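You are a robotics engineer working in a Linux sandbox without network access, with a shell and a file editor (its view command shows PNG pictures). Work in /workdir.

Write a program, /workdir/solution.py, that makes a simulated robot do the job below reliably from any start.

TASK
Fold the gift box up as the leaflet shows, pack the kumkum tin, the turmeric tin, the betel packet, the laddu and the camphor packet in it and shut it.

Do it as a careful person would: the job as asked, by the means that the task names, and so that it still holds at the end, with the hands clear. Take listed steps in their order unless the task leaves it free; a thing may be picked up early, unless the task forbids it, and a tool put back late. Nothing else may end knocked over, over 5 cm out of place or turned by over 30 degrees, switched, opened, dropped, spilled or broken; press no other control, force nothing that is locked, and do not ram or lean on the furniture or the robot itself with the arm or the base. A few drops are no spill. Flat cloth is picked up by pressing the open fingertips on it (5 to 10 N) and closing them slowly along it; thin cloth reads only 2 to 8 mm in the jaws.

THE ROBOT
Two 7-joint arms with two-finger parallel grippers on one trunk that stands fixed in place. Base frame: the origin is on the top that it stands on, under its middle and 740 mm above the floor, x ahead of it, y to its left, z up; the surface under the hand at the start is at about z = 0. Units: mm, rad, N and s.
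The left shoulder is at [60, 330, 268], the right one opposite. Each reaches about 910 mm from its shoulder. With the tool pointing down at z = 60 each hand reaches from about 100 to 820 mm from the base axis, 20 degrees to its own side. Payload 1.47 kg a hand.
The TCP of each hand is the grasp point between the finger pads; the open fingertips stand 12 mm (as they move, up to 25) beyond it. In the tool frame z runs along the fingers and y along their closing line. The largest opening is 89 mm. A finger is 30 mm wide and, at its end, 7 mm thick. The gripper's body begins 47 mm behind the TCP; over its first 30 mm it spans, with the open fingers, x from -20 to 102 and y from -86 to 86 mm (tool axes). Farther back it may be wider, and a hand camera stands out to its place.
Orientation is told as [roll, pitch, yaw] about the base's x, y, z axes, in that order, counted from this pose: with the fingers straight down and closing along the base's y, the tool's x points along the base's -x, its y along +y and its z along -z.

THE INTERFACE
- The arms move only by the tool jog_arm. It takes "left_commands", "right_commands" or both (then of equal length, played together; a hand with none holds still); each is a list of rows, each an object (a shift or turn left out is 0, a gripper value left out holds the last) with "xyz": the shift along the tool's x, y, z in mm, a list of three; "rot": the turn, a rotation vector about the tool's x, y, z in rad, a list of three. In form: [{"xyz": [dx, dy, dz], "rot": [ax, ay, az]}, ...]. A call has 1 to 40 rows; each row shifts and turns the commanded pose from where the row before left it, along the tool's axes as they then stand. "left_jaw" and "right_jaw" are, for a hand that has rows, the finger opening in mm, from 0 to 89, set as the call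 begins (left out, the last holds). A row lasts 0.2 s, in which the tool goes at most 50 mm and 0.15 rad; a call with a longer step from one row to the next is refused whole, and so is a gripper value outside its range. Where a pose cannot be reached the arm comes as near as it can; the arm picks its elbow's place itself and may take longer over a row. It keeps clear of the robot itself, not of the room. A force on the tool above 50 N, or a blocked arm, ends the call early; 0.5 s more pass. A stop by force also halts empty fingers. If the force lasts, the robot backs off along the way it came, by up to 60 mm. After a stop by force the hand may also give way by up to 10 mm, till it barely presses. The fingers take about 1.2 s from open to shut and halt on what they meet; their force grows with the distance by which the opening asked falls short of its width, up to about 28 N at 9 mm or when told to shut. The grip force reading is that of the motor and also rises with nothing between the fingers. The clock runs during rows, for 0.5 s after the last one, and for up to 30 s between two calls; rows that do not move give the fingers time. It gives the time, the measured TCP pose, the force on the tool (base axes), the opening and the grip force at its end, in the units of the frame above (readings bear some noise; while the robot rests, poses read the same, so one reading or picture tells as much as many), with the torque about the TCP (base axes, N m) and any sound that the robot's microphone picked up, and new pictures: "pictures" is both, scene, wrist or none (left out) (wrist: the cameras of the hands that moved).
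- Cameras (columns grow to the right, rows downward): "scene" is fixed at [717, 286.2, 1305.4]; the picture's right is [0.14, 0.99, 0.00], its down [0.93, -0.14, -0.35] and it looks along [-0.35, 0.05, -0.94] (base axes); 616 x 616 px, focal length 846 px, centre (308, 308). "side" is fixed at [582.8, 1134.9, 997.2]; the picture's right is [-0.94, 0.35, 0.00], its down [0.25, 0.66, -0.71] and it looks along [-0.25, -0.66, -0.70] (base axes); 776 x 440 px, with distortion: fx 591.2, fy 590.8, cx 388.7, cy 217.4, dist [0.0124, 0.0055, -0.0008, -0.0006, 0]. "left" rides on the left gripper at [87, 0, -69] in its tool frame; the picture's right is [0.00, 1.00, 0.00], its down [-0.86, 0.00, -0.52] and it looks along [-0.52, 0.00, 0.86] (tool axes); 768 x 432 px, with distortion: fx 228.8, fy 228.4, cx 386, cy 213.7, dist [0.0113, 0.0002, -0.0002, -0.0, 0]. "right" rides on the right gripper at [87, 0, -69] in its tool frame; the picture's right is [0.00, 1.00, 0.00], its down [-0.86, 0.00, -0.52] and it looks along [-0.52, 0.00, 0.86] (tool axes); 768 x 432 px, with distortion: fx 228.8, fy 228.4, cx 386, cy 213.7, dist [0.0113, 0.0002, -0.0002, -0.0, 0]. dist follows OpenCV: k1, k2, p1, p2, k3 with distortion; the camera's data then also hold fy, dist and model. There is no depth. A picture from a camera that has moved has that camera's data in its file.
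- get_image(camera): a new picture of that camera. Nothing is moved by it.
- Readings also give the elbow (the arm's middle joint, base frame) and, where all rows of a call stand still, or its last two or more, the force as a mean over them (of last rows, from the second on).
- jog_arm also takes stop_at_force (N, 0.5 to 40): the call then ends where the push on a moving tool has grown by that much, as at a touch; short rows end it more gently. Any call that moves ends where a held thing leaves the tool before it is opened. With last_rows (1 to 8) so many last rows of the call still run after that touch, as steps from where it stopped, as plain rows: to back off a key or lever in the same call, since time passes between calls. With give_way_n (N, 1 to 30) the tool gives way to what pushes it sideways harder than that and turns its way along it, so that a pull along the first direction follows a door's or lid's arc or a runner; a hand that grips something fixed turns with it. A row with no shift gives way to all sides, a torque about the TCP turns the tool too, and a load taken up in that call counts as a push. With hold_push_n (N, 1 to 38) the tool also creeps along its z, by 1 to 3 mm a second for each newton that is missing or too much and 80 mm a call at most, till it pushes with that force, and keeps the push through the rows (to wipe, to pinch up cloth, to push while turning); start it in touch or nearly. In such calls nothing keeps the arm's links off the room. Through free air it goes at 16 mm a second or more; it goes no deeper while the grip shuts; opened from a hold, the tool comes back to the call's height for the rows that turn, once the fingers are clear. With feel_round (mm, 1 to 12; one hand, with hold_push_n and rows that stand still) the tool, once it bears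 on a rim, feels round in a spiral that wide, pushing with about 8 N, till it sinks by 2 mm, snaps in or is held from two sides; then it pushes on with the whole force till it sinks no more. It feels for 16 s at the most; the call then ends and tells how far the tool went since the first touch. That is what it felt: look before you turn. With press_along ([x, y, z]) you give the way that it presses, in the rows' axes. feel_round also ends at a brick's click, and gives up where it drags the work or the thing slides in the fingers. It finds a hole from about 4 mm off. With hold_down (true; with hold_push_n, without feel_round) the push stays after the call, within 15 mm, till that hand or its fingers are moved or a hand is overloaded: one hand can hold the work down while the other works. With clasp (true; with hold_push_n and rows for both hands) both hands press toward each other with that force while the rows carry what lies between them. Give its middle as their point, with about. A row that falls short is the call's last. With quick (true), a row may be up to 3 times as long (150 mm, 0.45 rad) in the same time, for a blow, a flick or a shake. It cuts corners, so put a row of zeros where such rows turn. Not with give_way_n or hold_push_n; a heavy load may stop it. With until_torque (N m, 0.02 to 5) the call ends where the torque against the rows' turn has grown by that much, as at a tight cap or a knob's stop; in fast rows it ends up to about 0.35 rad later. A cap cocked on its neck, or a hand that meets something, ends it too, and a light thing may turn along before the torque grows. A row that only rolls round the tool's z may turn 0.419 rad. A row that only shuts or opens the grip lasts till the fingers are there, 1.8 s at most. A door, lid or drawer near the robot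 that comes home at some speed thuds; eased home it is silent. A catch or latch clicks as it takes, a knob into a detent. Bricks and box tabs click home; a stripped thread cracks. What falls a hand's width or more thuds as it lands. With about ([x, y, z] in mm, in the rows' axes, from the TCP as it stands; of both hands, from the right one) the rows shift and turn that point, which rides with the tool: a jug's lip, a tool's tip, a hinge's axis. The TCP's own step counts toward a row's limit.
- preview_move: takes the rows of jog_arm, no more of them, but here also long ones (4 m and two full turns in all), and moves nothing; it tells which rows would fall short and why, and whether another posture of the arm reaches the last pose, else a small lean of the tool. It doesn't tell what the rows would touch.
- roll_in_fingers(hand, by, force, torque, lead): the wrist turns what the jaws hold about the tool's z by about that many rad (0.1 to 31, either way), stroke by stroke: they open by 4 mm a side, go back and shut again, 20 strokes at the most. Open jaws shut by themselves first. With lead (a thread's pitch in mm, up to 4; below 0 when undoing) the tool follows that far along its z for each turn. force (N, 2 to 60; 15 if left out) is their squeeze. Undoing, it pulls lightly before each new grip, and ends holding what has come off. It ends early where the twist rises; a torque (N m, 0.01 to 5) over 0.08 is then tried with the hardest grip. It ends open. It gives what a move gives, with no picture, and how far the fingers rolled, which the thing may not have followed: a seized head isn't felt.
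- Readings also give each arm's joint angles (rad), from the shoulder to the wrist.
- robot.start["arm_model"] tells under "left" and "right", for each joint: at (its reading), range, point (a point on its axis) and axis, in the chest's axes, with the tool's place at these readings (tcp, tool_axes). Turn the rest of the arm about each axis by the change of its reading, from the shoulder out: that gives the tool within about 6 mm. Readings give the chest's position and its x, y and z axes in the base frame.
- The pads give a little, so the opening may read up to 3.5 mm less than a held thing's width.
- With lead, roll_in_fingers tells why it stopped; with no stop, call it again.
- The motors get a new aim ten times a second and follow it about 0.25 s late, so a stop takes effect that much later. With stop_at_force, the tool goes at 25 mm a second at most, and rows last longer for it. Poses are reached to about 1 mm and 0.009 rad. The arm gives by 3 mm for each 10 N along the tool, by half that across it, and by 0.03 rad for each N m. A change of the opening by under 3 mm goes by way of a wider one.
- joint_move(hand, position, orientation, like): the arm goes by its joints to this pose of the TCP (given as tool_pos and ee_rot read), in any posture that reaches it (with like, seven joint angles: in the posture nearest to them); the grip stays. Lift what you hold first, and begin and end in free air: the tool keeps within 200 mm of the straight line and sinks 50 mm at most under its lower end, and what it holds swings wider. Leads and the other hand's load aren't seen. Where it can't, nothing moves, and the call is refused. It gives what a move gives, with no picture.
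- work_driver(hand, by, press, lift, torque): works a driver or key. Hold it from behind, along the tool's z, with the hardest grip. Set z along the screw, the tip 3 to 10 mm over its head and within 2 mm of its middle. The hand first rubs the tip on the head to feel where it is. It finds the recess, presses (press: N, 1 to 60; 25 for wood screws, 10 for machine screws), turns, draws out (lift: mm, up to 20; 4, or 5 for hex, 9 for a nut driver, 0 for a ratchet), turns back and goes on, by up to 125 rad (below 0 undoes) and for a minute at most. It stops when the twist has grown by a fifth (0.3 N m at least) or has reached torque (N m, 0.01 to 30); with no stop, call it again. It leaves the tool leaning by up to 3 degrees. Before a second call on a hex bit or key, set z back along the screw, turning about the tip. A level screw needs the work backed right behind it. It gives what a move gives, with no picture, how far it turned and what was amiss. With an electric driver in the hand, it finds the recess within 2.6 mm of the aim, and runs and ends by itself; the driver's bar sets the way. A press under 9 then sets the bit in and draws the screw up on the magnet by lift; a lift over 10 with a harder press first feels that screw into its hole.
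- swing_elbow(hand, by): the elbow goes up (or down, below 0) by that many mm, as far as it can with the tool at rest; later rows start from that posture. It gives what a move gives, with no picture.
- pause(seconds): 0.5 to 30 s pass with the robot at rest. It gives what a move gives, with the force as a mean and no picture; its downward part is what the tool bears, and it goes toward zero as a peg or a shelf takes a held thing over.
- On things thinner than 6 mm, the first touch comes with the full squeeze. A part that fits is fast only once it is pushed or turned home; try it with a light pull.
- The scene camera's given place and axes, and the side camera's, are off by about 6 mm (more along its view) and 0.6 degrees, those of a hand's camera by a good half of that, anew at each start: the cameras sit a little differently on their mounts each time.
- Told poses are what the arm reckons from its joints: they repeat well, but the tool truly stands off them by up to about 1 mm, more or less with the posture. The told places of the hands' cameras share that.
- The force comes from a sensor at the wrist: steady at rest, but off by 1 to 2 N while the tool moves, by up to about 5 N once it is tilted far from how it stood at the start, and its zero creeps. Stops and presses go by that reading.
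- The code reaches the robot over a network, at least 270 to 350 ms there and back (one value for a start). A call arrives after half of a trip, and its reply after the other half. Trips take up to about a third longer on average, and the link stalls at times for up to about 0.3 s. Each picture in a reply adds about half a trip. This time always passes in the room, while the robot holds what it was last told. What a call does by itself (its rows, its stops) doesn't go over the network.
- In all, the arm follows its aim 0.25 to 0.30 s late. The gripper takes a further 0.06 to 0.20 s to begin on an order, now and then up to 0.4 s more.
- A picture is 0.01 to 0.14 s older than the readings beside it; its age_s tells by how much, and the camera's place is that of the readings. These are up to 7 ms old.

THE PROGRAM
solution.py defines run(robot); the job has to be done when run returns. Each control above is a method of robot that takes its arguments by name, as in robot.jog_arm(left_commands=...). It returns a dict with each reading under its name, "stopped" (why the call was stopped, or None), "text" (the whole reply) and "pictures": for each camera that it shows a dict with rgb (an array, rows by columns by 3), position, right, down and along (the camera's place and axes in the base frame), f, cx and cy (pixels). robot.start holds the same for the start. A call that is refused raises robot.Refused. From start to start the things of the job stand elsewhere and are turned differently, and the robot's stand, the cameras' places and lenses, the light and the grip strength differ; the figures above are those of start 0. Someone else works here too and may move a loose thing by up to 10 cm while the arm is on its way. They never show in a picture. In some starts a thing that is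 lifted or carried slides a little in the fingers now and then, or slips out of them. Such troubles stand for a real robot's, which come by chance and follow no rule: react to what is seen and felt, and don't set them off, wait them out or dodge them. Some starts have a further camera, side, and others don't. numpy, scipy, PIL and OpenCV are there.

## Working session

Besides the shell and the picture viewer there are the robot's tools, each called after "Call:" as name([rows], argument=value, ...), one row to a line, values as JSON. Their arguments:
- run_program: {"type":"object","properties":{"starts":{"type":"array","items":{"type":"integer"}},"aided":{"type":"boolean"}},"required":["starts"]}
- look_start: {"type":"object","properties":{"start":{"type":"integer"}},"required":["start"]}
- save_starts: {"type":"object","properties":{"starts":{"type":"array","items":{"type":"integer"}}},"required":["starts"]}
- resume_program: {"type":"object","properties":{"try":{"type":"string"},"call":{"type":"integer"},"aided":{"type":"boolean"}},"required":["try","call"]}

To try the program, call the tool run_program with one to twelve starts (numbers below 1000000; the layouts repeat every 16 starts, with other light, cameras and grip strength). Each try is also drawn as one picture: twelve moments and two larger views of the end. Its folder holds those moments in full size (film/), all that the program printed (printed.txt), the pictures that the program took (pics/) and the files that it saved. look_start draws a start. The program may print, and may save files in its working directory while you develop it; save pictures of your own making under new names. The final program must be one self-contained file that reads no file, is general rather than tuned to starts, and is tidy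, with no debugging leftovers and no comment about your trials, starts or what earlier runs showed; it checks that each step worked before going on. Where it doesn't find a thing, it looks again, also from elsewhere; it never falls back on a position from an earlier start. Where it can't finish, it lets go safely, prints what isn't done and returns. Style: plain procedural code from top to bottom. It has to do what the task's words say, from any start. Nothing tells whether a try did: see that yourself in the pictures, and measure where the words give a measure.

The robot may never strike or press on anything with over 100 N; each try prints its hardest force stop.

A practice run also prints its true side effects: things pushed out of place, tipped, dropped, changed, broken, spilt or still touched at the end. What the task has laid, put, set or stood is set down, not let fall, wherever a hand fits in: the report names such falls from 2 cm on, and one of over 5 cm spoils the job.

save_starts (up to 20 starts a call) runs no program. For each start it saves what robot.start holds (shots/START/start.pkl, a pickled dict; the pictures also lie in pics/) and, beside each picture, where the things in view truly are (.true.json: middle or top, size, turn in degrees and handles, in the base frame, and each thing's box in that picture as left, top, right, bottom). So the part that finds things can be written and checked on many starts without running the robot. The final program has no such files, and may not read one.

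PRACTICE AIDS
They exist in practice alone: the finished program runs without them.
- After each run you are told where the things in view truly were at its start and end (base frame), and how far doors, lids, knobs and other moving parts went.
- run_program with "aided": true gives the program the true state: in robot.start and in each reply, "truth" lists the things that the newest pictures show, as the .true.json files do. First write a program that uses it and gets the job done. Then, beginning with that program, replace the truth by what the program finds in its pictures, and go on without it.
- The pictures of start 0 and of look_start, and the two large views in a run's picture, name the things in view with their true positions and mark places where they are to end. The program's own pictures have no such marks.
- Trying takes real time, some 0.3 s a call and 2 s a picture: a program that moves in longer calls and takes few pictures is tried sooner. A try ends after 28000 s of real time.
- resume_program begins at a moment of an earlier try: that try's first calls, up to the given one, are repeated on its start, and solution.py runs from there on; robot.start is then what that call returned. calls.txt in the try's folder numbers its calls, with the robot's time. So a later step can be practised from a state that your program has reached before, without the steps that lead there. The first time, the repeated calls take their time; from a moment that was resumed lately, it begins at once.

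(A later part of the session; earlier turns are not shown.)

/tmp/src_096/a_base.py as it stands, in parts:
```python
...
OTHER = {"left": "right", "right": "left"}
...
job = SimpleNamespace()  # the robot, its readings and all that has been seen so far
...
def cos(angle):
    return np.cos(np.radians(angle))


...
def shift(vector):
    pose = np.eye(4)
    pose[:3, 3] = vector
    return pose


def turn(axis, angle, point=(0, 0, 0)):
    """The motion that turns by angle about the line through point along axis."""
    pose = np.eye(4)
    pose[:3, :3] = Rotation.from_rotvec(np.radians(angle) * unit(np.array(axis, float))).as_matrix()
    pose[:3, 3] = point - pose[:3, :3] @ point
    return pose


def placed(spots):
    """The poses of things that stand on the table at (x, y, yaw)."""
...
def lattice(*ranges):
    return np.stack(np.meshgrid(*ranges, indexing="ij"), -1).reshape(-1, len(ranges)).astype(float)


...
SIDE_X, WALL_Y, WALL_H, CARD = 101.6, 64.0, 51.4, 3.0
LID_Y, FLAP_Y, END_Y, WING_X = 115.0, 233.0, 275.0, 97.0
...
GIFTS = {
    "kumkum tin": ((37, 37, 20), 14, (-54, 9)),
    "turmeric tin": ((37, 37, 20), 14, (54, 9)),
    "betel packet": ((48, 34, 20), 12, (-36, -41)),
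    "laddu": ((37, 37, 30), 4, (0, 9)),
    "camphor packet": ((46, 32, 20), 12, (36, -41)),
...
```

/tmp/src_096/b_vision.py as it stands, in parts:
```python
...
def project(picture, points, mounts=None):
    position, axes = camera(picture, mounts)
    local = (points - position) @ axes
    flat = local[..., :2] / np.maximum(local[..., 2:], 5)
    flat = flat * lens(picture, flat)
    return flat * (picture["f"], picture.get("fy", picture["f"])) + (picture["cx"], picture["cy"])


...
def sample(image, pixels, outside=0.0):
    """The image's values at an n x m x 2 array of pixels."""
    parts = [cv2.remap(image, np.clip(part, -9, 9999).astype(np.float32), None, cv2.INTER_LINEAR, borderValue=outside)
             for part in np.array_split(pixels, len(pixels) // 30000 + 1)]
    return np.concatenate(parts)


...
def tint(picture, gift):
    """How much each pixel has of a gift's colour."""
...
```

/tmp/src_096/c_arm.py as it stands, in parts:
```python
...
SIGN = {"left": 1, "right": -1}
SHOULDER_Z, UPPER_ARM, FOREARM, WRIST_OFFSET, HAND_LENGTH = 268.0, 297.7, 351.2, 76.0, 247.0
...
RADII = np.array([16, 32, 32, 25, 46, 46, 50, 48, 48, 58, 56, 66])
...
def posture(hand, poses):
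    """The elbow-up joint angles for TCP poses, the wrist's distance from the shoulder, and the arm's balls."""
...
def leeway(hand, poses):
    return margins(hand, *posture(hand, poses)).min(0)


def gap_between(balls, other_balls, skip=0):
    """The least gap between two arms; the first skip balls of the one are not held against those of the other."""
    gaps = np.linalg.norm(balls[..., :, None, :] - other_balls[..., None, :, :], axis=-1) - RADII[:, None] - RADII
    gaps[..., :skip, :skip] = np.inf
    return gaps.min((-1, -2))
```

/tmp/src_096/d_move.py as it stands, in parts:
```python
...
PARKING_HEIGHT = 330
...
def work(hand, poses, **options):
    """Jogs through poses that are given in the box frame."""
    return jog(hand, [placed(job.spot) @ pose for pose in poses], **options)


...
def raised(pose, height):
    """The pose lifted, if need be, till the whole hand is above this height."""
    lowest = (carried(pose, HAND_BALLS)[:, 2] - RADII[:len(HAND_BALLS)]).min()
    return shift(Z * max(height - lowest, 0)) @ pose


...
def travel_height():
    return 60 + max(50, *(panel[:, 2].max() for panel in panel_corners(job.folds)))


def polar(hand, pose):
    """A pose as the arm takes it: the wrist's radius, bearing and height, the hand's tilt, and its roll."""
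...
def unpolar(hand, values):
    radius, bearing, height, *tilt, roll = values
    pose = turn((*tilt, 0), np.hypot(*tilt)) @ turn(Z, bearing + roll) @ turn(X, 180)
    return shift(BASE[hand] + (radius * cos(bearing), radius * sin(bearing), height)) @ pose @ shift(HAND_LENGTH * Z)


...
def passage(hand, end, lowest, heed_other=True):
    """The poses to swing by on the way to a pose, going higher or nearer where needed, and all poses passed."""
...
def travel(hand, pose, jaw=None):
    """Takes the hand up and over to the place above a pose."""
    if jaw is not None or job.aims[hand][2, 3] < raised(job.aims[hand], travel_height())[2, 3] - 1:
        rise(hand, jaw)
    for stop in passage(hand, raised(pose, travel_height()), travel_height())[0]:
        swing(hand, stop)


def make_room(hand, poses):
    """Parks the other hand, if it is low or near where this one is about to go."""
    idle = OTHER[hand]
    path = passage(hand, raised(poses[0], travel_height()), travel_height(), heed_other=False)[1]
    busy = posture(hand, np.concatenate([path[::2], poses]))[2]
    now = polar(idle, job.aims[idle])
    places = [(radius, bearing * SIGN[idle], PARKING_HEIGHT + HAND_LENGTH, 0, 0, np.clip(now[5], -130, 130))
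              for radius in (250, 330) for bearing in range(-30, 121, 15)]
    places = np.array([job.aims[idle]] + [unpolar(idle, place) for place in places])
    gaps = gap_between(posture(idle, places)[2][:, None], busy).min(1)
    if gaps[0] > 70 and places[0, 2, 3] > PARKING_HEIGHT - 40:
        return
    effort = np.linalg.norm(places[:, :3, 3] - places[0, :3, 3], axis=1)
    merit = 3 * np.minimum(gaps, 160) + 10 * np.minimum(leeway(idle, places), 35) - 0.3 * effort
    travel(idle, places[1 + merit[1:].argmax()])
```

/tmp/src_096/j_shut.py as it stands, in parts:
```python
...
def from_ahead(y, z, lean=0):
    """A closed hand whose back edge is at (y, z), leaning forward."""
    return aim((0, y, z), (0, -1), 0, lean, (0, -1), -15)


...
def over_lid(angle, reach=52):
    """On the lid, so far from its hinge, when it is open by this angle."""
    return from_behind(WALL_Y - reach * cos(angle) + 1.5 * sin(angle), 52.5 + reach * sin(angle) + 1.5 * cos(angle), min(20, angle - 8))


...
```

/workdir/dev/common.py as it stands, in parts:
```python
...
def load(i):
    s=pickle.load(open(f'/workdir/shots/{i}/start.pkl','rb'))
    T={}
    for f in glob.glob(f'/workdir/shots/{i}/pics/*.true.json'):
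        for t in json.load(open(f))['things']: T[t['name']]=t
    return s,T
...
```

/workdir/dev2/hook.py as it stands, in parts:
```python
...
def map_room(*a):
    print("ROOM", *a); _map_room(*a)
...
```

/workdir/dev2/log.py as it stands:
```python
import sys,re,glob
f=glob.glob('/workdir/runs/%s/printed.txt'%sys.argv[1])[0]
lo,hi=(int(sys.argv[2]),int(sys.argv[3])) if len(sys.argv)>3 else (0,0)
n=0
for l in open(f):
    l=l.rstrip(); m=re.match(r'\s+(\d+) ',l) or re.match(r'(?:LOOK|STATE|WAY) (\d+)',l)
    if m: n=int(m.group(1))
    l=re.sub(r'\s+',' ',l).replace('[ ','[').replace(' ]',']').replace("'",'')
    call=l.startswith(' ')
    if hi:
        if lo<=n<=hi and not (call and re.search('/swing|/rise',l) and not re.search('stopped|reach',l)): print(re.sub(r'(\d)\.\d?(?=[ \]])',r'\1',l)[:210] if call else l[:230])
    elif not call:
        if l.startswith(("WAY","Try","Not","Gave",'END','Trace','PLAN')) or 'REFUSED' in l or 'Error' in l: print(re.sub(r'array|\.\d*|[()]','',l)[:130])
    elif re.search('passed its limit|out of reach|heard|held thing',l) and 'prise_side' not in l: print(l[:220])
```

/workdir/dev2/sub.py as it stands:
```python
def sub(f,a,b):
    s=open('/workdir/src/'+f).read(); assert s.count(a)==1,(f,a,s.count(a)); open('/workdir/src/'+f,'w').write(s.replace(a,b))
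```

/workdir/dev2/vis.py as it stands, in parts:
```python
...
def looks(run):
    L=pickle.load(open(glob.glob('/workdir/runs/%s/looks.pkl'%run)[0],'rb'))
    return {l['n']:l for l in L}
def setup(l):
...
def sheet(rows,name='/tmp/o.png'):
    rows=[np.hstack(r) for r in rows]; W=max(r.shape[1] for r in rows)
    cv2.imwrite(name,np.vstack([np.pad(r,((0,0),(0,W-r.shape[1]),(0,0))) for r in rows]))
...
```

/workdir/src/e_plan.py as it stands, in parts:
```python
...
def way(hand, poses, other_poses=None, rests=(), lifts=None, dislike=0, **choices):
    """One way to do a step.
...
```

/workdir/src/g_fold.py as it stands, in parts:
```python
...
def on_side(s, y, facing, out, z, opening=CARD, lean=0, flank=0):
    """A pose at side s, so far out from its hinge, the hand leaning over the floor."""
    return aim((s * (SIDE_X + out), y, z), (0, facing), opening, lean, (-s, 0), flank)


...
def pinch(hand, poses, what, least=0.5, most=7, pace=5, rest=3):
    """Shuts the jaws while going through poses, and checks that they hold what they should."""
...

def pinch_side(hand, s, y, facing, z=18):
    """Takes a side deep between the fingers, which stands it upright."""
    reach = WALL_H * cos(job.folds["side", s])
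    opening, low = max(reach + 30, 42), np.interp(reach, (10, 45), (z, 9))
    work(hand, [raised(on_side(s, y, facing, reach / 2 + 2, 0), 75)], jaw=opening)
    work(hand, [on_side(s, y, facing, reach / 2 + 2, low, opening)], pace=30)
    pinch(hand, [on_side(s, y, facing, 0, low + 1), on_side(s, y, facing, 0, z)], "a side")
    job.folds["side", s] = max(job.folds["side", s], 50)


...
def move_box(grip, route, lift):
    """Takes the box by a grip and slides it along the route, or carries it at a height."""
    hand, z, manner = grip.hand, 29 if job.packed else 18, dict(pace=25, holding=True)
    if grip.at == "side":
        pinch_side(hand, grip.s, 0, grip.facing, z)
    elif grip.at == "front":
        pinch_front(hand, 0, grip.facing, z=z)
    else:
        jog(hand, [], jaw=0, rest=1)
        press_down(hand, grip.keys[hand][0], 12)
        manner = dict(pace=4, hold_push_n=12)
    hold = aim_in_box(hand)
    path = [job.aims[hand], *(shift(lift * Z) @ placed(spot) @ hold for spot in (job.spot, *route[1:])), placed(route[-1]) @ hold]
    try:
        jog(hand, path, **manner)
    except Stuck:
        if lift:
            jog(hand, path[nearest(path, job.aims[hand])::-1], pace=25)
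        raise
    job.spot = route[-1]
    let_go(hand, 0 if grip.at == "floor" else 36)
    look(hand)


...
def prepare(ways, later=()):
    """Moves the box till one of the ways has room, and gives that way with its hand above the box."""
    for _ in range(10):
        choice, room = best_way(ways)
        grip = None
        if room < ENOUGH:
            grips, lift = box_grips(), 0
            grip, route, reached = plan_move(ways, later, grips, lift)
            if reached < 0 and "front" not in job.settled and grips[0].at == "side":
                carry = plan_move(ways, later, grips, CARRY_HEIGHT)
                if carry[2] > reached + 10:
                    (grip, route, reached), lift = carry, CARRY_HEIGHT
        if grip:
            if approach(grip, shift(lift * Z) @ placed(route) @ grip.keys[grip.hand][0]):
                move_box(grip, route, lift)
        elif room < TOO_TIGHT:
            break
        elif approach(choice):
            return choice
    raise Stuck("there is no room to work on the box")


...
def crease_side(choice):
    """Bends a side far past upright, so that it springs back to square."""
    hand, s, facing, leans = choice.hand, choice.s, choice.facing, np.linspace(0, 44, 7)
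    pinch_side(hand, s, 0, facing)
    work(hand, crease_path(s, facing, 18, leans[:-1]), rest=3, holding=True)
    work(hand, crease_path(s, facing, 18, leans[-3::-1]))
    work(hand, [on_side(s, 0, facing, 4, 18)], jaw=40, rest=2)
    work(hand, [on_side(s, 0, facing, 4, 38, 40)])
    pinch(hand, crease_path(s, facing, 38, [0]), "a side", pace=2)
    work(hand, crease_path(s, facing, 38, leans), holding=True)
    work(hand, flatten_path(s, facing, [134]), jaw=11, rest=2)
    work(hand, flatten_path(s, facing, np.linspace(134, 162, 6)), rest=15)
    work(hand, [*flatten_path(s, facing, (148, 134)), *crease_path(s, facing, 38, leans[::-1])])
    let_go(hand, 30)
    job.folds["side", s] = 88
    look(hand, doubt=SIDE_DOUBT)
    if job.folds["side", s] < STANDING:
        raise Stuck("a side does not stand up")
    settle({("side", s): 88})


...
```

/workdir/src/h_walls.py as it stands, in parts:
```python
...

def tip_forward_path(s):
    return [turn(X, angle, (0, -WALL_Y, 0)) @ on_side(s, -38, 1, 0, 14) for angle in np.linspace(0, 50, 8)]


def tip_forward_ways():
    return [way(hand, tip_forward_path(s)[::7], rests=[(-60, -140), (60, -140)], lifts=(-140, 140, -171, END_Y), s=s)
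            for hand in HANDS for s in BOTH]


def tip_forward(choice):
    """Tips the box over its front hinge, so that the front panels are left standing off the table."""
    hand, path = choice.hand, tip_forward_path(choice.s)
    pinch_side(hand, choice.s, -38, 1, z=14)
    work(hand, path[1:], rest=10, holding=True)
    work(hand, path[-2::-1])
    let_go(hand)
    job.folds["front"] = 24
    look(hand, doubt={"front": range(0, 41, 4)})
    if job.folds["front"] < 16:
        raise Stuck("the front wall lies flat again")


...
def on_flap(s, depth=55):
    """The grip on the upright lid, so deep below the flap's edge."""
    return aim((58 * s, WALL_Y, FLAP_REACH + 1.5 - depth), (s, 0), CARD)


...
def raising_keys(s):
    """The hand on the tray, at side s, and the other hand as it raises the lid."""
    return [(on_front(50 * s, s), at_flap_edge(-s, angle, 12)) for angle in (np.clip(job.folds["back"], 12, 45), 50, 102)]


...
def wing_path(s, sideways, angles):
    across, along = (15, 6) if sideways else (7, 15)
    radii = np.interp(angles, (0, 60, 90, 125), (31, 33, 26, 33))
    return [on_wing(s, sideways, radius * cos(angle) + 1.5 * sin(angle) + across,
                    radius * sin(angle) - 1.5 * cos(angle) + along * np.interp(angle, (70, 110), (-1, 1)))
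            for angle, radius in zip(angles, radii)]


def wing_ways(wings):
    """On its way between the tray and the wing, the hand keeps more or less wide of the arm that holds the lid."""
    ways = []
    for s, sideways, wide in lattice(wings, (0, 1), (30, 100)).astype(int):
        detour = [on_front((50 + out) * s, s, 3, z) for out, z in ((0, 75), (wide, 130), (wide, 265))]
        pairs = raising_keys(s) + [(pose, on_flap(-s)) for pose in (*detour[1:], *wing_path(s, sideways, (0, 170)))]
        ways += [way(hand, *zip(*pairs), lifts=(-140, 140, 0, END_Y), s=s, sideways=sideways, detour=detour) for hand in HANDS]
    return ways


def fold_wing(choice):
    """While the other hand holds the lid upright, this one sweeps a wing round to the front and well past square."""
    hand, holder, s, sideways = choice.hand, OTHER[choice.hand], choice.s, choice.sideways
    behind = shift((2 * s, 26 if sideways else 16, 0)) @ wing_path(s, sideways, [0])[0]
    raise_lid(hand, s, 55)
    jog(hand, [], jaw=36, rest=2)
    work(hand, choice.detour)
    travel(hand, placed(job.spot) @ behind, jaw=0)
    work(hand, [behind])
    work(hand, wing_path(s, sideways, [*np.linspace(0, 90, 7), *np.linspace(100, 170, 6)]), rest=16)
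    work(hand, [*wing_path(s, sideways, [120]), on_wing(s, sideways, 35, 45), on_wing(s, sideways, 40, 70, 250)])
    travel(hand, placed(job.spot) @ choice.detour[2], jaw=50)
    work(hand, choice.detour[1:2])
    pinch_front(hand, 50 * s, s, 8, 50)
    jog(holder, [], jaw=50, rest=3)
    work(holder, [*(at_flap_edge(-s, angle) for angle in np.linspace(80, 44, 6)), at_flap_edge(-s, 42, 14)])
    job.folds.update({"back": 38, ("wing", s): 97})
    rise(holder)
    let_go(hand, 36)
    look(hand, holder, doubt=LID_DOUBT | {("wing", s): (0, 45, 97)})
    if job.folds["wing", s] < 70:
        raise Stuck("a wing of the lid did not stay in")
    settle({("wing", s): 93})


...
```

```bash
cd /workdir; cat > /tmp/g1.py <<'E'
exec(open('dev2/vis.py').read())
L=looks('097_start2'); rows=[]
for n in (448,455,478):
    l=L[n]; P=setup(l); job.board=l['board']; row=[]
    for p in P:
        im=p['rgb'][...,::-1].copy()
        c=project(p,np.array([[260,350,10.]]))[0]; r=90 if p['name']=='scene' else 170
        a=np.int32(np.clip(c-r,0,None)); 
        def crop(x): 
            y=x[a[1]:a[1]+2*r,a[0]:a[0]+2*r]; return cv2.resize(y,(300,300))
        row+= [crop(np.uint8(np.clip(im*1.6,0,255))), crop(np.uint8(255*np.stack([tint(p,'turmeric tin'),tint(p,'laddu'),tint(p,'kumkum tin')],-1)))]
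        for g in GIFTS:
            t=l['things'][g]; q=project(p,np.array([[*t['centre'][:2],29.]])+lattice((-9,0,9),(-9,0,9),[0]))
            print(n,p['name'],g,*['%s %.2f'%(k,np.median(sample(p[k],q[None]))) for k in ('red','green','light')])
    rows.append(row)
sheet(rows)
E
python3 /tmp/g1.py
```

```text
448 scene kumkum tin red 0.02 green 0.10 light 167.43
448 scene turmeric tin red 0.03 green 0.15 light 131.03
448 scene betel packet red -0.49 green 0.58 light 102.79
448 scene laddu red 0.02 green 0.10 light 180.65
448 scene camphor packet red 0.01 green 0.12 light 157.30
448 left kumkum tin red 0.88 green 0.30 light 126.10
448 left turmeric tin red 0.16 green 1.25 light 169.69
448 left betel packet red -0.48 green 0.48 light 125.43
448 left laddu red 0.50 green 1.01 light 148.86
448 left camphor packet red -0.01 green 0.07 light 184.61
455 scene kumkum tin red 0.02 green 0.10 light 169.67
455 scene turmeric tin red 0.20 green 1.25 light 149.47
455 scene betel packet red -0.52 green 0.58 light 103.37
455 scene laddu red 0.47 green 0.98 light 131.18
455 scene camphor packet red 0.02 green 0.11 light 156.69
455 left kumkum tin red 0.86 green 0.19 light 124.93
455 left turmeric tin red 0.13 green 0.67 light 181.64
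455 left betel packet red -0.33 green 0.38 light 136.27
455 left laddu red 0.48 green 1.03 light 140.14
455 left camphor packet red -0.01 green 0.10 light 193.54
478 scene kumkum tin red 0.02 green 0.11 light 168.34
478 scene turmeric tin red 0.20 green 1.23 light 149.22
478 scene betel packet red -0.50 green 0.58 light 104.53
478 scene laddu red 0.49 green 0.95 light 134.38
478 scene camphor packet red 0.01 green 0.12 light 158.64
478 left kumkum tin red 1.15 green 0.19 light 116.95
478 left turmeric tin red 0.16 green 1.22 light 171.97
478 left betel packet red 0.00 green 0.00 light 0.00
478 left laddu red 0.45 green 1.15 light 160.26
478 left camphor packet red 0.01 green 0.12 light 194.62
```

View /tmp/o.png

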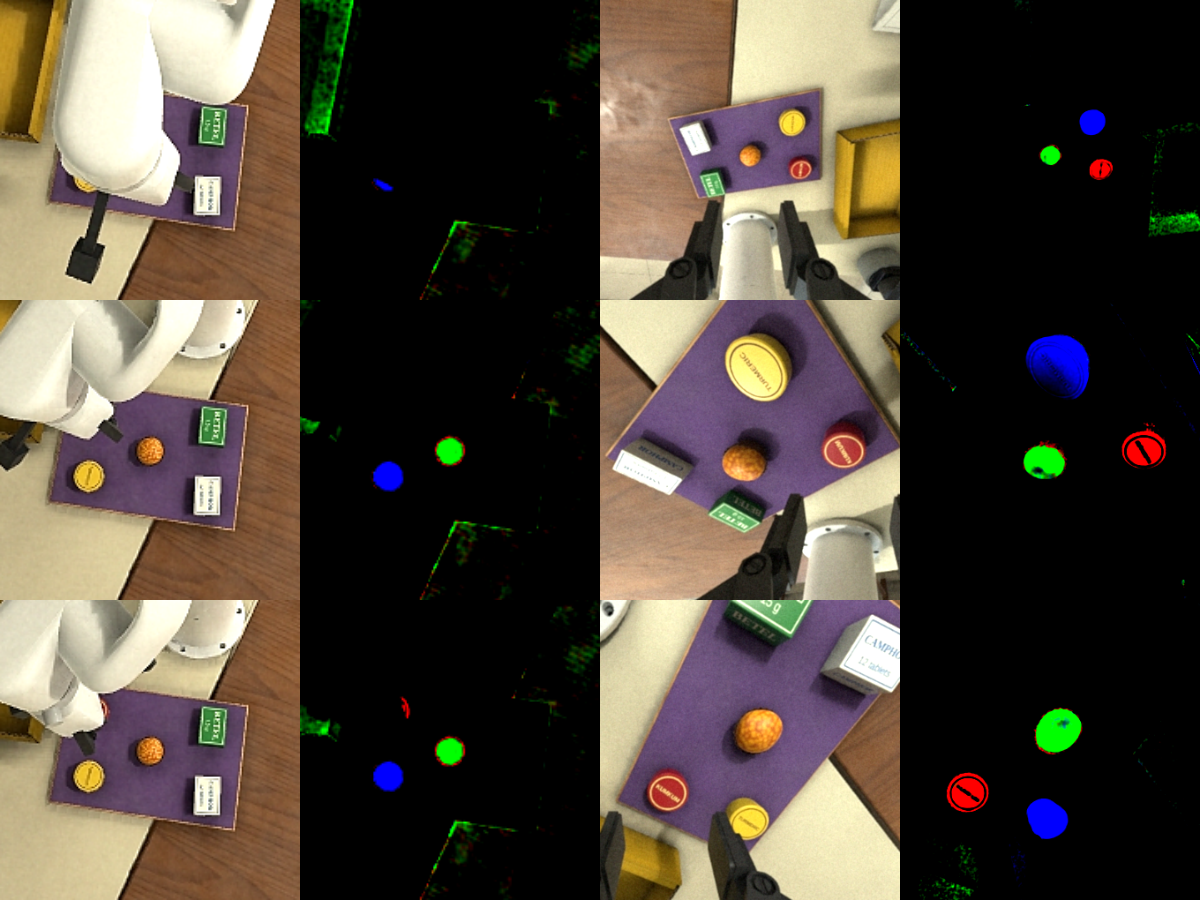

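```bash
cd /workdir; python3 dev2/log.py 097_start0 | head -32 | cut -c1-200;  python3 dev2/log.py 097_start0 520 562 | cut -c1-200;  python3 dev2/log.py 097_start0 730 757 | cut -c1-200
```

```text
PLAN lift 0 room 11 cpu 0 right, floor, 0, 0, 2, [176, 237, 228], [176, 222, 228]
PLAN lift 0 room 5 cpu 0 None
WAY 20 lift_side room 5 {hand: right, dislike: 5, s: -1, y: 25, facing: -1}
PLAN lift 0 room 9 cpu 0 right, floor, 0, 0, 2, [162, 210, 227], [177, 225, 227]
PLAN lift 0 room 7 cpu 0 None
WAY 83 lift_side room 9 {hand: right, dislike: 5, s: -1, y: 25, facing: -1}
 92 172s r do_steps/lift_side tip [-123.6 23.3 25.9] F [0.5 -0.7 1.9] w 69.9 g 0.1 right hand out of reach, approached as far as the arm can: row 1 (row 1: the arm cant take that pose from thi
Trying again, as the right hand stopped short: out of reach
PLAN lift 0 room 37 cpu 1 right, side, -1, -1, 25, [177, 226, 228], [222, 151, 55]
WAY 115 crease_side room 32 {hand: right, dislike: 0, s: -1, facing: -1}
WAY 135 lift_side room 31 {hand: right, dislike: 0, s: 1, y: 0, facing: 1}
WAY 187 lift_side room 28 {hand: right, dislike: 0, s: 1, y: 0, facing: 1}
WAY 202 crease_side room 35 {hand: right, dislike: 0, s: 1, facing: 1}
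WAY 221 fold_ear room 80 {hand: right, dislike: 0, s: 1, t: -1, facing: 1}
WAY 233 fold_ear room 42 {hand: right, dislike: 0, s: -1, t: -1, facing: -1}
PLAN lift 0 room 33 cpu 2 left, side, -1, -1, 12, [191, 143, 55], [251, 98, 130]
WAY 265 fold_ear room 33 {hand: left, dislike: 0, s: -1, t: 1, facing: -1}
PLAN lift 0 room 71 cpu 2 right, side, 1, -1, 23, [260, 95, 126], [200, 95, -15]
WAY 291 fold_ear room 73 {hand: left, dislike: 0, s: 1, t: 1, facing: -1}
PLAN lift 0 room 28 cpu 1 left, side, 1, 1, 36, [204, 84 , -10], [369, 564 , -55]
WAY 314 tip_forward room 26 {hand: left, dislike: 0, s: -1}
PLAN lift 0 room -60 cpu 0 left, side, -1, 1, 5, [366, 565 , -55], [321, 535 , -40]
PLAN lift 260 room 4 cpu 2 left, side, 1, 1, 35, [366, 565 , -55], [216, 100 , -18]
PLAN lift 0 room 22 cpu 1 right, side, 1, -1, 23, [217, 98, -18], [247, 98, 131]
WAY 352 fold_front room 21 {hand: right, dislike: 0, s: -1}
 390 759s r fold_front/click_front tip [-60.6 -60.5 8.9] F [-3. -1.2 -0.5] w 9.2 g 15.1 heard: click, click
PLAN lift 0 room 34 cpu 3 right, front, 0, -1, 10, [251, 98 , 133], [356, 218 , 118]
WAY 415 tip_back room 33 {hand: left, dislike: 0, s: -1}
WAY 428 fold_wing room 32 {hand: left, dislike: 0, s: 1, sideways: 1}
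PLAN lift 0 room 24 cpu 5 right, side, 1, -1, 22, [357, 215, 119], [282, 110, -8]
WAY 475 fold_wing room 21 {hand: right, dislike: 0, s: -1, sideways: 1}
 489 951s r do_steps/fold_wing tip [-144.9 97.9 190.4] F [-0.4 0.2 0.7] w 0.0 g 20.3 right hand out of reach, approached as far as the arm can: row 3 (row 3: the arm would meet the other arm; sho
 520 1019s l raise_lid/pinch_front tip [-49 -59 21] F [-0 -0 -0] w 40 g 0.0
 521 1021s l pinch_front/pinch tip [-49 -59 20] F [-0 -0 -0] w 9 g 28.2
 524 1029s r fold_wing/raise_lid tip [58 213 111] F [0 0 0] w 50 g 0.0
 525 1034s r fold_wing/raise_lid tip [58 9 190] F [-0 1 0] w 50 g 0.7
 526 1035s r fold_wing/raise_lid tip [58 39 161] F [0 0 0] w 50 g 0.8
 527 1039s r raise_lid/pinch tip [58 64 158] F [1 0 0] w 2 g 24.8
 528 1040s l do_steps/fold_wing tip [-50 -60 20] F [-0 -0 -0] w 35 g 0.0
 529 1043s l do_steps/fold_wing tip [-80 -66 265] F [-0 -0 -0] w 35 g 0.1
 532 1048s l do_steps/fold_wing tip [-144 97 123] F [-0 0 4] w 0 g 19.6
 533 1055s l do_steps/fold_wing tip [-79 50 122] F [-2 -2 -0] w 0 g 19.8
 534 1056s l do_steps/fold_wing tip [-136 -6 249] F [0 -0 -0] w 0 g 19.5
 537 1061s l do_steps/fold_wing tip [-80 -66 131] F [-0 -0 -0] w 50 g 0.1
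 538 1063s l fold_wing/pinch_front tip [-50 -72 76] F [-0 -0 -0] w 50 g 0.0
 539 1064s l fold_wing/pinch_front tip [-50 -71 21] F [-0 -0 -0] w 50 g 0.1
 540 1066s l pinch_front/pinch tip [-49 -60 19] F [-0 -2 -0] w 9 g 27.8
 541 1068s r do_steps/fold_wing tip [57 63 160] F [-0 0 0] w 50 g 0.1
 542 1070s r do_steps/fold_wing tip [58 210 118] F [0 0 0] w 50 g 0.1
 544 1074s l fold_wing/let_go tip [-50 -60 20] F [-0 -1 -0] w 35 g 0.1
LOOK 548 [s, l, r] [249.5 83.9 -29.3] err [1.1 -2.9 0.7] share 0.94 hits 413 cpu 1.0 fr=91/90 to=72/82 in=107/98 ba=43/82 s+=88/90 w+=93/92 e++=85/89 e+-=88/90 s-=87/89 w-=96/92 e-+=85/86 e--=88/90
STATE 548 1075s
550 REFUSED joint_move it found no way there; nothing moved
 551 1081s l travel/swing tip [-30 -20 214] F [-0 -0 -0] w 35 g 0 left hand out of reach, approached as far as the arm can: row 3 (row 3: the arm would meet the other arm; shor
 552 1083s l do_steps/free_hands tip [-30 -20 218] F [-0 -0 -0] w 60 g 0.0
 553 1084s l do_steps/free_hands tip [-30 -20 218] F [-0 -0 -0] w 60 g 0.0
 554 1086s r do_steps/free_hands tip [60 212 200] F [-0 0 0] w 75 g 0.0
 555 1087s r do_steps/free_hands tip [59 211 213] F [0 0 0] w 75 g 0.2
Trying again, as the left hand stopped short: out of reach.
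LOOK 558 [s, l, r] [250.6 85.9 -29.4] err [1.1 -0.6 0.6] share 0.95 hits 323 cpu 0.9 fr=89/90 to=72/82 in=107/98 ba=44 s+=88 w+=95/92 e++=85 e+-=90 s-=92/89 w-=94/92 e-+=85 e--=90/90
STATE 558 1087s
560 REFUSED joint_move it found no way there; nothing moved
 561 1093s l travel/swing tip [-27 -13 225] F [-0 -0 -0] w 60 g 0 left hand out of reach, approached as far as the arm can: row 1 (row 1: the arm would meet the other arm; shor
 562 1095s l do_steps/free_hands tip [-27 -14 232] F [-0 -0 -0] w 85 g 0.0
LOOK 732 [s, r] [342.2 188.5 135.2] err [-1.2 0.9 0.2] share 0.93 hits 248 cpu 0.4 fr=92/90 to=72/81 in=107/98 ba=39/41 li=4/1 fl=63/60 s+=92/90 w+=95/92 e++=85/86 e+-=89/90 s-=88 w-=93/92 e-+=85/86 e
WAY 732 shut_lid room 15 {hand: right, dislike: 0}
 735 1400s r do_steps/shut_lid tip [-0 222 83] F [0 0 0] w 0 g 22.5
 738 1406s l do_steps/shut_lid tip [0 -79 34] F [0 0 -0] w 0 g 22.2
 739 1408s r do_steps/shut_lid tip [-0 130 134] F [0 0 0] w 0 g 22.7
 740 1410s r do_steps/shut_lid tip [-0 75 105] F [-0 0 0] w 0 g 21.9
 741 1412s r do_steps/shut_lid tip [0 54 97] F [0 1 3] w 0 g 22.3
 742 1415s r do_steps/shut_lid tip [0 32 73] F [0 0 3] w 0 g 21.6
 743 1416s l do_steps/shut_lid tip [0 -105 79] F [0 0 -0] w 0 g 21.7
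 744 1421s l do_steps/shut_lid tip [0 -65 57] F [0 -1 -0] w 0 g 22.2
 745 1423s r do_steps/shut_lid tip [0 29 68] F [-1 6 7] w 0 g 22.1
 746 1424s l do_steps/shut_lid tip [0 -104 140] F [-0 0 -0] w 0 g 21.1
 747 1426s r do_steps/shut_lid tip [0 26 56] F [-0 0 3] w 0 g 21.9
 748 1428s r shut_lid/rise tip [0 27 64] F [-0 -0 0] w 0 g 22 right hand out of reach, approached as far as the arm can: row 1 (row 1: the arm would meet the other arm; sho
 749 1429s l do_steps/free_hands tip [0 -104 139] F [0 0 -0] w 0 g 21.2
 750 1430s l do_steps/free_hands tip [0 -104 139] F [0 0 -0] w 0 g 21.7
 751 1431s r do_steps/free_hands tip [0 27 64] F [-0 -0 0] w 0 g 23.1
 752 1432s r do_steps/free_hands tip [0 27 64] F [-0 -0 0] w 0 g 22 right hand out of reach, approached as far as the arm can: row 1 (row 1: the arm would meet the other arm; sho
 753 1434s r do_steps/free_hands tip [0 27 64] F [-0 -0 0] w 0 g 22.2
 754 1435s r do_steps/free_hands tip [-0 128 113] F [-0 -0 0] w 0 g 23.0
Trying again, as the right hand stopped short: out of reach.
LOOK 757 [s, l, r] [341.7 190.1 135.5] err [0.3 0.1 -0.5] share 0.91 hits 280 cpu 1.1 fr=90/90 to=72/81 in=107/98 ba=87/87 li=90/90 fl=90/89 s+=92/90 w+=93/92 e++=85/89 e+-=90/90 s-=92/89 w-=93/92 e-+
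STATE 757 1435s
PLAN lift 0 room 39 cpu 2.6 (right, side, 1, -1, 20, array([341.7, 190.1, 135.5]), array([311.7, 190.1, -7.]))
```

```bash
cd /workdir; cat dev2/mock.py; cat dev2/sub.py; python3 dev2/log.py 097_start0 475 512 | cut -c1-200
```

```text
import sys,time,pickle,glob,json
exec(''.join(open(f).read() for f in sorted(glob.glob('/workdir/src/*.py'))))
np.set_printoptions(precision=0,suppress=True,linewidth=200)
M=pickle.load(open('/workdir/dev/layouts.pkl','rb'))
log=[]
class Fake:
    class Refused(Exception): pass
    def __init__(s): s.P={h:job.aims[h] for h in HANDS}; s.w={h:89 for h in HANDS}; s.rows=0; s.calls=0
    def reply(s):
        r=dict(stopped=None,text='')
        for h in HANDS:
            r.update({h+'_tool_pos':s.P[h][:3,3],h+'_ee_rot':Rotation.from_matrix(s.P[h][:3,:3]@UPRIGHT).as_euler('xyz'),h+'_contact_force':np.zeros(3),h+'_grip_width':max(s.w[h],36),h+'_gripper_force':3.1*max(37-s.w[h],0)})
        return r
    def jog_arm(s,**k):
        s.calls+=1
        for h in HANDS:
            s.w[h]=k.get(h+'_jaw',s.w[h])
            for c in k.get(h+'_commands',[]):
                assert np.linalg.norm(c['xyz'])<=50 and np.linalg.norm(c['rot'])<=0.15
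                T=shift(c['xyz']); T[:3,:3]=Rotation.from_rotvec(c['rot']).as_matrix(); s.P[h]=s.P[h]@T; s.rows+=1
                m=margins(h,*posture(h,s.P[h]))
                if m.min()<-5: log.append('!%s%s'%(h[0],m))
        return s.reply()
    def joint_move(s,hand,position,orientation,like):
        s.calls+=1; s.P[hand]=shift(position); s.P[hand][:3,:3]=Rotation.from_euler('xyz',orientation).as_matrix()@UPRIGHT; return s.reply()
def take(name): return None
def look(*a,**k): pass
def find_board(p): return None,0
def find_gift(p,gift,near,reach): return G[gift],1
_approach=approach
def approach(c,onward=()):
    if hasattr(c,'gift'): return _approach(c)
    job.aims[c.hand]=job.robot.P[c.hand]=raised(placed(job.spot)@c.keys[c.hand][0],110); return True
def move_box(g,route,lift):
    log.append('%s(%s%s n%d>%s)'%('CARRY' if lift else 'move',g.hand[0],g.at[:2],len(route),np.array([*route[-1][:2],wrap(route[-1][2])]))); job.spot=route[-1]
    if g.at=='side': job.folds['side',g.s]=max(job.folds['side',g.s],50)
def mk(name,upd,fin):
    def f(c):
        log.append('%s:%s%.0f'%(name,c.hand[0],way_leeway(c,job.spot[None])[0])); (settle if fin else job.folds.update)(upd(c))
        if name=='ear':
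            b=placed(job.spot)@turn(Z,c.s*c.t*7,(c.s*SIDE_X,c.t*61,0)); job.spot=np.array([*b[:2,3],heading(b[:3,0])])
    return f
lift_side=mk('lift',lambda c:{('side',c.s):50},0); crease_side=mk('crease',lambda c:{('side',c.s):88},1); fold_ear=mk('ear',lambda c:{('ear',c.s,c.t):83},1)
tip_forward=mk('tipf',lambda c:{'front':24},0); fold_front=mk('FRONT',lambda c:dict(front=90,top=72,inner=107),1); tip_back=mk('tipb',lambda c:{'back':15},0)
fold_wing=mk('WING',lambda c:job.folds.update(back=38) or {('wing',c.s):93},1); fold_flap=mk('FLAP',lambda c:{'back':37,'flap':58},0); shut_lid=mk('SHUT',lambda c:{'lid':90},1)
_pack=pack_gift
def pack_gift(c):
    g=best_grip(c.hand,c.gift); log.append('%s:%s%.0f/%.0f%s'%(c.gift[:3],c.hand[0],way_leeway(c,job.spot[None])[0],g.room,'' if g.pose[2,2]<-.999 else 'L%.0f'%np.degrees(np.arccos(-g.pose[2,2])))); _pack(c)
def free_hands(): raise Stuck('no room')
for i in map(int,sys.argv[1:]):
    m=M[i]; map_room(m['leaflet'],m['bearing'],m['board'],m['box']); t=time.time(); log=[]; G={}
    for j in (i,i+16):
        for f in glob.glob('/workdir/shots/%d/pics/*.true.json'%j):
            T=json.load(open(f)); T=T['things'] if isinstance(T,dict) else T
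            G.update({x['name']:np.array([*x['centre'][:2],x['yaw']]) for x in T if x['name'] in GIFTS})
    job.spot,job.folds=m['box'].copy(),dict.fromkeys(HINGES,0.); job.aims={h:unpolar(h,(300,0,570,0,0,0)) for h in HANDS}
    job.settled,job.setbacks,job.way,job.gifts,job.packed,job.untried_cameras,job.clicks={},[],None,{},[],set(),0
    job.robot=Fake(); job.readings=job.robot.reply()
    try: do_steps()
    except Stuck as e: log.append('STUCK %s'%e)
    print(i,'t%.0f'%(time.time()-t),'calls',job.robot.calls,'rows',job.robot.rows,' '.join(log)[:900],flush=True)
def sub(f,a,b):
    s=open('/workdir/src/'+f).read(); assert s.count(a)==1,(f,a,s.count(a)); open('/workdir/src/'+f,'w').write(s.replace(a,b))
LOOK 475 [s, r] [281.4 105.1 -8.2] err [-1. -4.1 -0.2] share 0.86 hits 314 cpu 0.4 fr=92/90 to=72/83 in=107/96 ba=40/40 s+=88/90 w+=94 e++=85 e+-=88/90 s-=87/89 e-+=85/86 e--=88/90
WAY 475 fold_wing room 21 {hand: right, dislike: 0, s: -1, sideways: 1}
 476 922s r raise_lid/pinch_front tip [-49 -60 74] F [0 -0 0] w 40 g 0.1
 477 924s r raise_lid/pinch_front tip [-49 -60 21] F [0 -0 0] w 40 g 0.1
 478 926s r pinch_front/pinch tip [-50 -60 20] F [0 -0 0] w 9 g 27.2
 481 934s l fold_wing/raise_lid tip [58 213 111] F [-0 -0 -0] w 50 g 0.0
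 482 938s l fold_wing/raise_lid tip [57 8 190] F [-0 0 -0] w 50 g 0.4
 483 940s l fold_wing/raise_lid tip [57 39 161] F [-0 0 -0] w 50 g 0.0
 484 942s l raise_lid/pinch tip [57 64 158] F [-0 0 0] w 3 g 25.5
 485 944s r do_steps/fold_wing tip [-50 -60 20] F [0 0 0] w 35 g 0.1
 486 946s r do_steps/fold_wing tip [-80 -67 265] F [0 0 0] w 35 g 0.0
 489 951s r do_steps/fold_wing tip [-144 97 190] F [-0 0 0] w 0 g 20 right hand out of reach, approached as far as the arm can: row 3 (row 3: the arm would meet the other arm; sho
 490 952s r do_steps/free_hands tip [-144 98 190] F [-0 0 0] w 0 g 20.0
 491 954s r do_steps/free_hands tip [-144 97 274] F [-0 0 0] w 0 g 19.9
 492 955s l do_steps/free_hands tip [58 64 158] F [-0 -0 -0] w 27 g 0.3
 493 957s l do_steps/free_hands tip [56 64 270] F [-0 -0 -0] w 27 g 0.2
Trying again, as the right hand stopped short: out of reach.
LOOK 496 [s, l, r] [280.7 105.3 -7.2] err [-0.3 0.3 0.8] share 0.66 hits 254 cpu 13.6 fr=90/90 to=72/82 in=107/97 ba=30/41 s+=92/90 w+=93/92 e++=85/86 e+-=90/90 s-=88/89 e-+=85/85 e--=90/90
LOOK 502 [s, l, r] [281.1 102.5 -7.4] err [0.4 -2.4 0.6] share 0.96 hits 349 cpu 0.9 fr=91/90 to=72/82 in=107/97 ba=40/41 s+=94/90 w+=96/92 e++=85/86 e+-=88/90 s-=93 e-+=85/85 e--=88/90
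STATE 502 977s
PLAN lift 0 room 5 cpu 5.5 (right, front, 0, -1, 6, array([281.1, 102.5, -7.4]), array([251.1, 87.5, -29.9]))
LOOK 506 [s, r] [280.6 100.8 -7.6] err [0.2 -4.2 0.4] share 0.84 hits 298 cpu 0.8 fr=92/90 to=72/82 in=107/97 ba=39/41 s+=88/90 w+=93/92 e++=85/86 e+-=88/90 s-=91/89 e-+=85/85 e--=88/90
 507 992s r move_box/pinch_front tip [-0 -61 74] F [-0 0 0] w 40 g 0.1
 508 993s r move_box/pinch_front tip [-0 -60 19] F [0 0 0] w 40 g 0.1
 509 996s r pinch_front/pinch tip [-0 -60 18] F [0 0 0] w 9 g 27.7
 510 998s r prepare/move_box tip [-50 -72 18] F [0 0 0] w 9 g 28.2
 511 1000s r move_box/let_go tip [0 -60 18] F [-0 0 0] w 35 g 0.1
```

```bash
cd /workdir; cat > /tmp/g2.py <<'E'
exec(open('dev2/vis.py').read())
def pairs(a,b):
    g=np.linalg.norm(a[:,None]-b[None],axis=-1)-RADII[:,None]-RADII
    return [(int(i),int(j),round(g[i,j])) for i,j in zip(*np.unravel_index(np.argsort(g,axis=None)[:5],g.shape))]
B=placed([342.2,188.5,135.2])
for dz in (0,8,30,50):
    print('shut',dz,pairs(posture('right',B@shift(dz*Z)@over_lid(-4))[2],posture('left',B@from_ahead(-90,140))[2]))
import re
t=open('runs/097_start0/printed.txt').read(); print(re.findall(r'LOOK 475.*',t)[0][:100])
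B=placed([281,110,-8])
behind=shift((-2,26,0))@wing_path(-1,1,[0])[0]
for dz in (140,68,30,0):
    print('wing',dz,pairs(posture('right',B@shift(dz*Z)@behind)[2],posture('left',B@on_flap(1))[2]))
for a in (0,60,120,170):
    print('wing a',a,pairs(posture('right',B@wing_path(-1,1,[a])[0])[2],posture('left',B@on_flap(1))[2]))
E
python3 /tmp/g2.py
```

```text
shut 0 [(6, 5, -17), (6, 4, -9), (5, 4, 0), (6, 7, 18), (6, 6, 19)]
shut 8 [(6, 5, -19), (6, 4, -4), (5, 4, -2), (6, 7, 12), (6, 6, 13)]
shut 30 [(6, 5, -21), (6, 7, -4), (5, 4, -2), (6, 6, -2), (6, 4, 10)]
shut 50 [(6, 5, -17), (6, 7, -15), (6, 6, -14), (5, 4, 2), (5, 5, 6)]
LOOK 475 ['s', 'r'] [281.4 105.1  -8.2] err [-1.  -4.1 -0.2] share 0.86 hits 314 cpu 0.4 fr=92/90 to
wing 140 [(0, 11, 62), (4, 7, 66), (1, 11, 69), (3, 11, 72), (1, 7, 74)]
wing 68 [(1, 11, 47), (3, 11, 55), (0, 11, 76), (4, 11, 87), (5, 7, 92)]
wing 30 [(1, 11, 49), (3, 11, 59), (4, 11, 84), (0, 11, 95), (6, 7, 108)]
wing 0 [(1, 11, 57), (3, 11, 69), (4, 11, 87), (0, 11, 114), (6, 7, 117)]
wing a 0 [(1, 11, 76), (3, 11, 93), (4, 11, 110), (4, 1, 125), (4, 4, 128)]
wing a 60 [(1, 11, 106), (4, 1, 118), (3, 11, 123), (1, 1, 126), (4, 4, 128)]
wing a 120 [(4, 1, 92), (1, 1, 93), (1, 4, 103), (4, 4, 108), (1, 2, 116)]
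wing a 170 [(4, 1, 68), (1, 1, 77), (4, 4, 82), (1, 4, 83), (1, 2, 91)]
```

```bash
cd /workdir; cat > /tmp/e1.py <<'E'
exec(open('/workdir/dev2/sub.py').read())
s=open('/workdir/src/d_move.py').read()
i=s.index('def make_room')
s=s[:i]+'''def parking_place(hand, poses):
    """Where a hand is out of the way of the other one at these poses: where it is, unless it is low or near them."""
    roll = np.clip(polar(hand, job.aims[hand])[5], -130, 130)
    places = np.array([job.aims[hand]] + [unpolar(hand, (radius, bearing * SIGN[hand], PARKING_HEIGHT + HAND_LENGTH, 0, 0, roll))
                                          for radius in (250, 330) for bearing in range(-30, 121, 15)])
    gaps = gap_between(posture(hand, places)[2][:, None], posture(OTHER[hand], poses)[2]).min(1)
    if gaps[0] > 70 and places[0, 2, 3] > PARKING_HEIGHT - 40:
        return places[0]
    effort = np.linalg.norm(places[:, :3, 3] - places[0, :3, 3], axis=1)
    merit = 3 * np.minimum(gaps, 160) + 10 * np.minimum(leeway(hand, places), 35) - 0.3 * effort
    return places[1 + merit[1:].argmax()]


def make_room(hand, poses):
    """Parks the other hand clear of where this one is about to go; if this one bars its way, it steps aside first."""
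    idle = OTHER[hand]
    for first in (True, False):
        way_in = passage(hand, raised(poses[0], travel_height()), travel_height(), heed_other=False)[1]
        place = parking_place(idle, np.concatenate([way_in[::2], poses]))
        way_out = passage(idle, place, travel_height())[1]
        gaps = gap_between(posture(idle, way_out)[2], posture(hand, job.aims[hand])[2])
        if not first or gaps.min() > min(gaps[0] - 3, 25):
            break
        travel(hand, parking_place(hand, way_out))
    travel(idle, place)


'''
open('/workdir/src/d_move.py','w').write(s)
sub('g_fold.py','''if reached < 0 and "front" not in job.settled and grips[0].at == "side":''','''if reached < 0 and not job.packed and grips[0].turns:''')
sub('h_walls.py','''def tip_forward_path(s):
    return [turn(X, angle, (0, -WALL_Y, 0)) @ on_side(s, -38, 1, 0, 14) for angle in np.linspace(0, 50, 8)]


def tip_forward_ways():
    return [way(hand, tip_forward_path(s)[::7], rests=[(-60, -140), (60, -140)], lifts=(-140, 140, -171, END_Y), s=s)
            for hand in HANDS for s in BOTH]
''','''def tip_forward_path(s, facing):
    """With its camera to the front, the hand starts out leaning back."""
    grip = turn(X, 22 * min(facing, 0), (0, -38, 14)) @ on_side(s, -38, facing, 0, 14)
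    return [turn(X, angle, (0, -WALL_Y, 0)) @ grip for angle in np.linspace(0, 50, 8)]


def tip_forward_ways():
    return [way(hand, tip_forward_path(s, facing)[::7], rests=[(-60, -140), (60, -140)], lifts=(-140, 140, -171, END_Y), s=s, facing=facing)
            for hand in HANDS for s in BOTH for facing in BOTH]
''')
sub('h_walls.py','''    hand, path = choice.hand, tip_forward_path(choice.s)
    pinch_side(hand, choice.s, -38, 1, z=14)
''','''    hand, path = choice.hand, tip_forward_path(choice.s, choice.facing)
    work(hand, [raised(path[0], 75)], jaw=44)
    work(hand, path[:1], pace=30)
    pinch(hand, [], "a side")
''')
sub('g_fold.py','''def pinch_side(hand, s, y, facing, z=18):
    """Takes a side deep between the fingers, which stands it upright."""
    reach = WALL_H * cos(job.folds["side", s])
    opening, low = max(reach + 30, 42), np.interp(reach, (10, 45), (z, 9))
    work(hand, [raised(on_side(s, y, facing, reach / 2 + 2, 0), 75)], jaw=opening)
    work(hand, [on_side(s, y, facing, reach / 2 + 2, low, opening)], pace=30)
    pinch(hand, [on_side(s, y, facing, 0, low + 1), on_side(s, y, facing, 0, z)], "a side")''','''def pinch_side(hand, s, facing, z=18):
    """Takes a side deep between the fingers, which stands it upright."""
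    reach = WALL_H * cos(job.folds["side", s])
    opening, low = max(reach + 30, 42), np.interp(reach, (10, 45), (z, 9))
    work(hand, [raised(on_side(s, 0, facing, reach / 2 + 2, 0), 75)], jaw=opening)
    work(hand, [on_side(s, 0, facing, reach / 2 + 2, low, opening)], pace=30)
    pinch(hand, [on_side(s, 0, facing, 0, low + 1), on_side(s, 0, facing, 0, z)], "a side")''')
sub('g_fold.py','pinch_side(hand, grip.s, 0, grip.facing, z)','pinch_side(hand, grip.s, grip.facing, z)')
sub('g_fold.py','    pinch_side(hand, s, 0, facing)\n','    pinch_side(hand, s, facing)\n')
sub('h_walls.py','''        pairs = raising_keys(s) + [(pose, on_flap(-s)) for pose in (*detour[1:], *wing_path(s, sideways, (0, 170)))]
''','''        descent = [shift(z * Z) @ behind_wing(s, sideways) for z in (140, 70, 0)]
        pairs = raising_keys(s) + [(pose, on_flap(-s)) for pose in (*detour[1:], *descent, *wing_path(s, sideways, [170]))]
''')
sub('h_walls.py','''def wing_ways(wings):''','''def behind_wing(s, sideways):
    return shift((2 * s, 26 if sideways else 16, 0)) @ wing_path(s, sideways, [0])[0]


def wing_ways(wings):''')
sub('h_walls.py','''    behind = shift((2 * s, 26 if sideways else 16, 0)) @ wing_path(s, sideways, [0])[0]
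''','')
sub('h_walls.py','''    travel(hand, placed(job.spot) @ behind, jaw=0)
    work(hand, [behind])
''','''    travel(hand, placed(job.spot) @ behind_wing(s, sideways), jaw=0)
    work(hand, [behind_wing(s, sideways)])
''')
E
python3 /tmp/e1.py; (python3 dev2/mock.py 11 4 & python3 dev2/mock.py 0 13; wait)
cat > /tmp/g3.py <<'E'
exec(open('dev2/vis.py').read())
M=pickle.load(open('/workdir/dev/layouts.pkl','rb'))
for r,b in ((250,35),(330,35),(360,25),(330,20),(330,45)):
    out=[]
    for i in range(16):
        m=M[i]; map_room(m['leaflet'],m['bearing'],m['board'],m['box'])
        out.append(min(leeway(h,unpolar(h,(r,-b*SIGN[h],577,0,0,roll))) for h in HANDS for roll in (0,110,-110)))
    g=min(gap_between(*[posture(h,unpolar(h,(r,-b*SIGN[h],577,0,0,roll*SIGN[h])))[2] for h in HANDS]) for roll in (0,110,-110))
    print(r,b,np.round(out),g)
E
python3 /tmp/g3.py
```

```text
0 t33 calls 85 rows 470 lift:r-4 move(rsi n25>[235. 180.  56.]) crease:r33 lift:l23 crease:r45 ear:r50 ear:r44 move(rsi n12>[245. 105. 130.]) ear:l42 move(rsi n22>[200.  92. -19.]) ear:l78 move(rsi n5>[219. 108. -12.]) tipf:l3 move(rsi n21>[234.  93. 130.]) FRONT:r20 move(rfr n10>[354. 213. 123.]) tipb:l31 WING:l30 move(rsi n16>[339. 123.  40.]) WING:r6 move(rsi n9>[264. 108.  -4.]) FLAP:r41 kum:r51/49L30 tur:r79/24L20 bet:l74/60 lad:l63/82 cam:l64/144 SHUT:l29
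11 t59 calls 81 rows 418 lift:l13 move(rsi n9>[246. 121. 104.]) crease:l30 move(rsi n5>[291.  91. 120.]) lift:r26 crease:r31 ear:l30 ear:r15 move(rsi n3>[283. 102. 120.]) ear:r28 ear:r49 move(rsi n12>[202.  -2. 172.]) tipf:l20 move(rsi n11>[232.  73. 127.]) FRONT:r22 move(rfr n7>[217.  73. 172.]) tipb:r30 CARRY(rfr n24>[232.  58. -30.]) WING:l-0 move(rfr n6>[262.  73. -53.]) WING:r-24 FLAP:r26 kum:r56/77 tur:r29/84 bet:r56/59 lad:r56/79 cam:r28/91 move(rfr n5>[277. 118. -46.]) SHUT:l21
13 t27 calls 81 rows 394 lift:l35 crease:l44 lift:l52 crease:l61 ear:l36 ear:l34 move(rsi n11>[305. 207. 132.]) ear:l35 move(rsi n18>[305. 314.  28.]) ear:l28 move(lsi n4>[288. 322.  20.]) tipf:l22 move(lsi n16>[213.  97. -18.]) FRONT:r8 tipb:l31 move(rfr n3>[228.  82. -25.]) WING:l2 move(lfr n32>[363. 277. 125.]) WING:l31 FLAP:l34 kum:l62/85 tur:l30/97 bet:l64/60 lad:l68/81 cam:l42/117 move(rsi n19>[288. 187.  -2.]) SHUT:l29
4 t26 calls 107 rows 650 move(rfl n33>[ 307. -206.  166.]) lift:r61 crease:r54 move(rsi n19>[ 367. -251.   54.]) lift:r31 crease:r50 ear:r50 ear:r45 ear:r38 ear:l17 move(rsi n2>[ 369. -234.   61.]) tipf:r36 FRONT:r50 tipb:r68 WING:r43 move(rfr n13>[ 414. -219.  151.]) WING:l44 FLAP:l41 move(rfr n6>[ 339. -174.  166.]) kum:l46/68 !l[ -9. 101. 168. 222.] tur:l75/108 bet:l91/39 lad:l80/78 cam:l88/105 SHUT:r26
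250 35 [-41. -41.  29. -41.  29.  29. -58.  29. -41.  29. -41. -86. -41. -41.  29.  29.] 229.14524592292514
330 35 [ 32.  32.  72.  32.  72.  72.  16.  72.  32.  72.  32. -13.  32.  32.  72.  72.] 137.37301610675775
360 25 [  7.  -4.  99.  24.  99.  99.  48.  99.   5.  99.   5.  19.   6. -19.  99.  99.] 189.74933915886527
330 20 [ -4. -16.  94.  12.  94.  94.  24.  94.  -6.  94.  -7.  -5.  -5. -31.  94.  94.] 258.6354164943623
330 45 [ 31.  31.  59.  31.  59.  59.  15.  59.  31.  59.  31. -14.  31.  31.  59.  59.] 27.344012393363997
```

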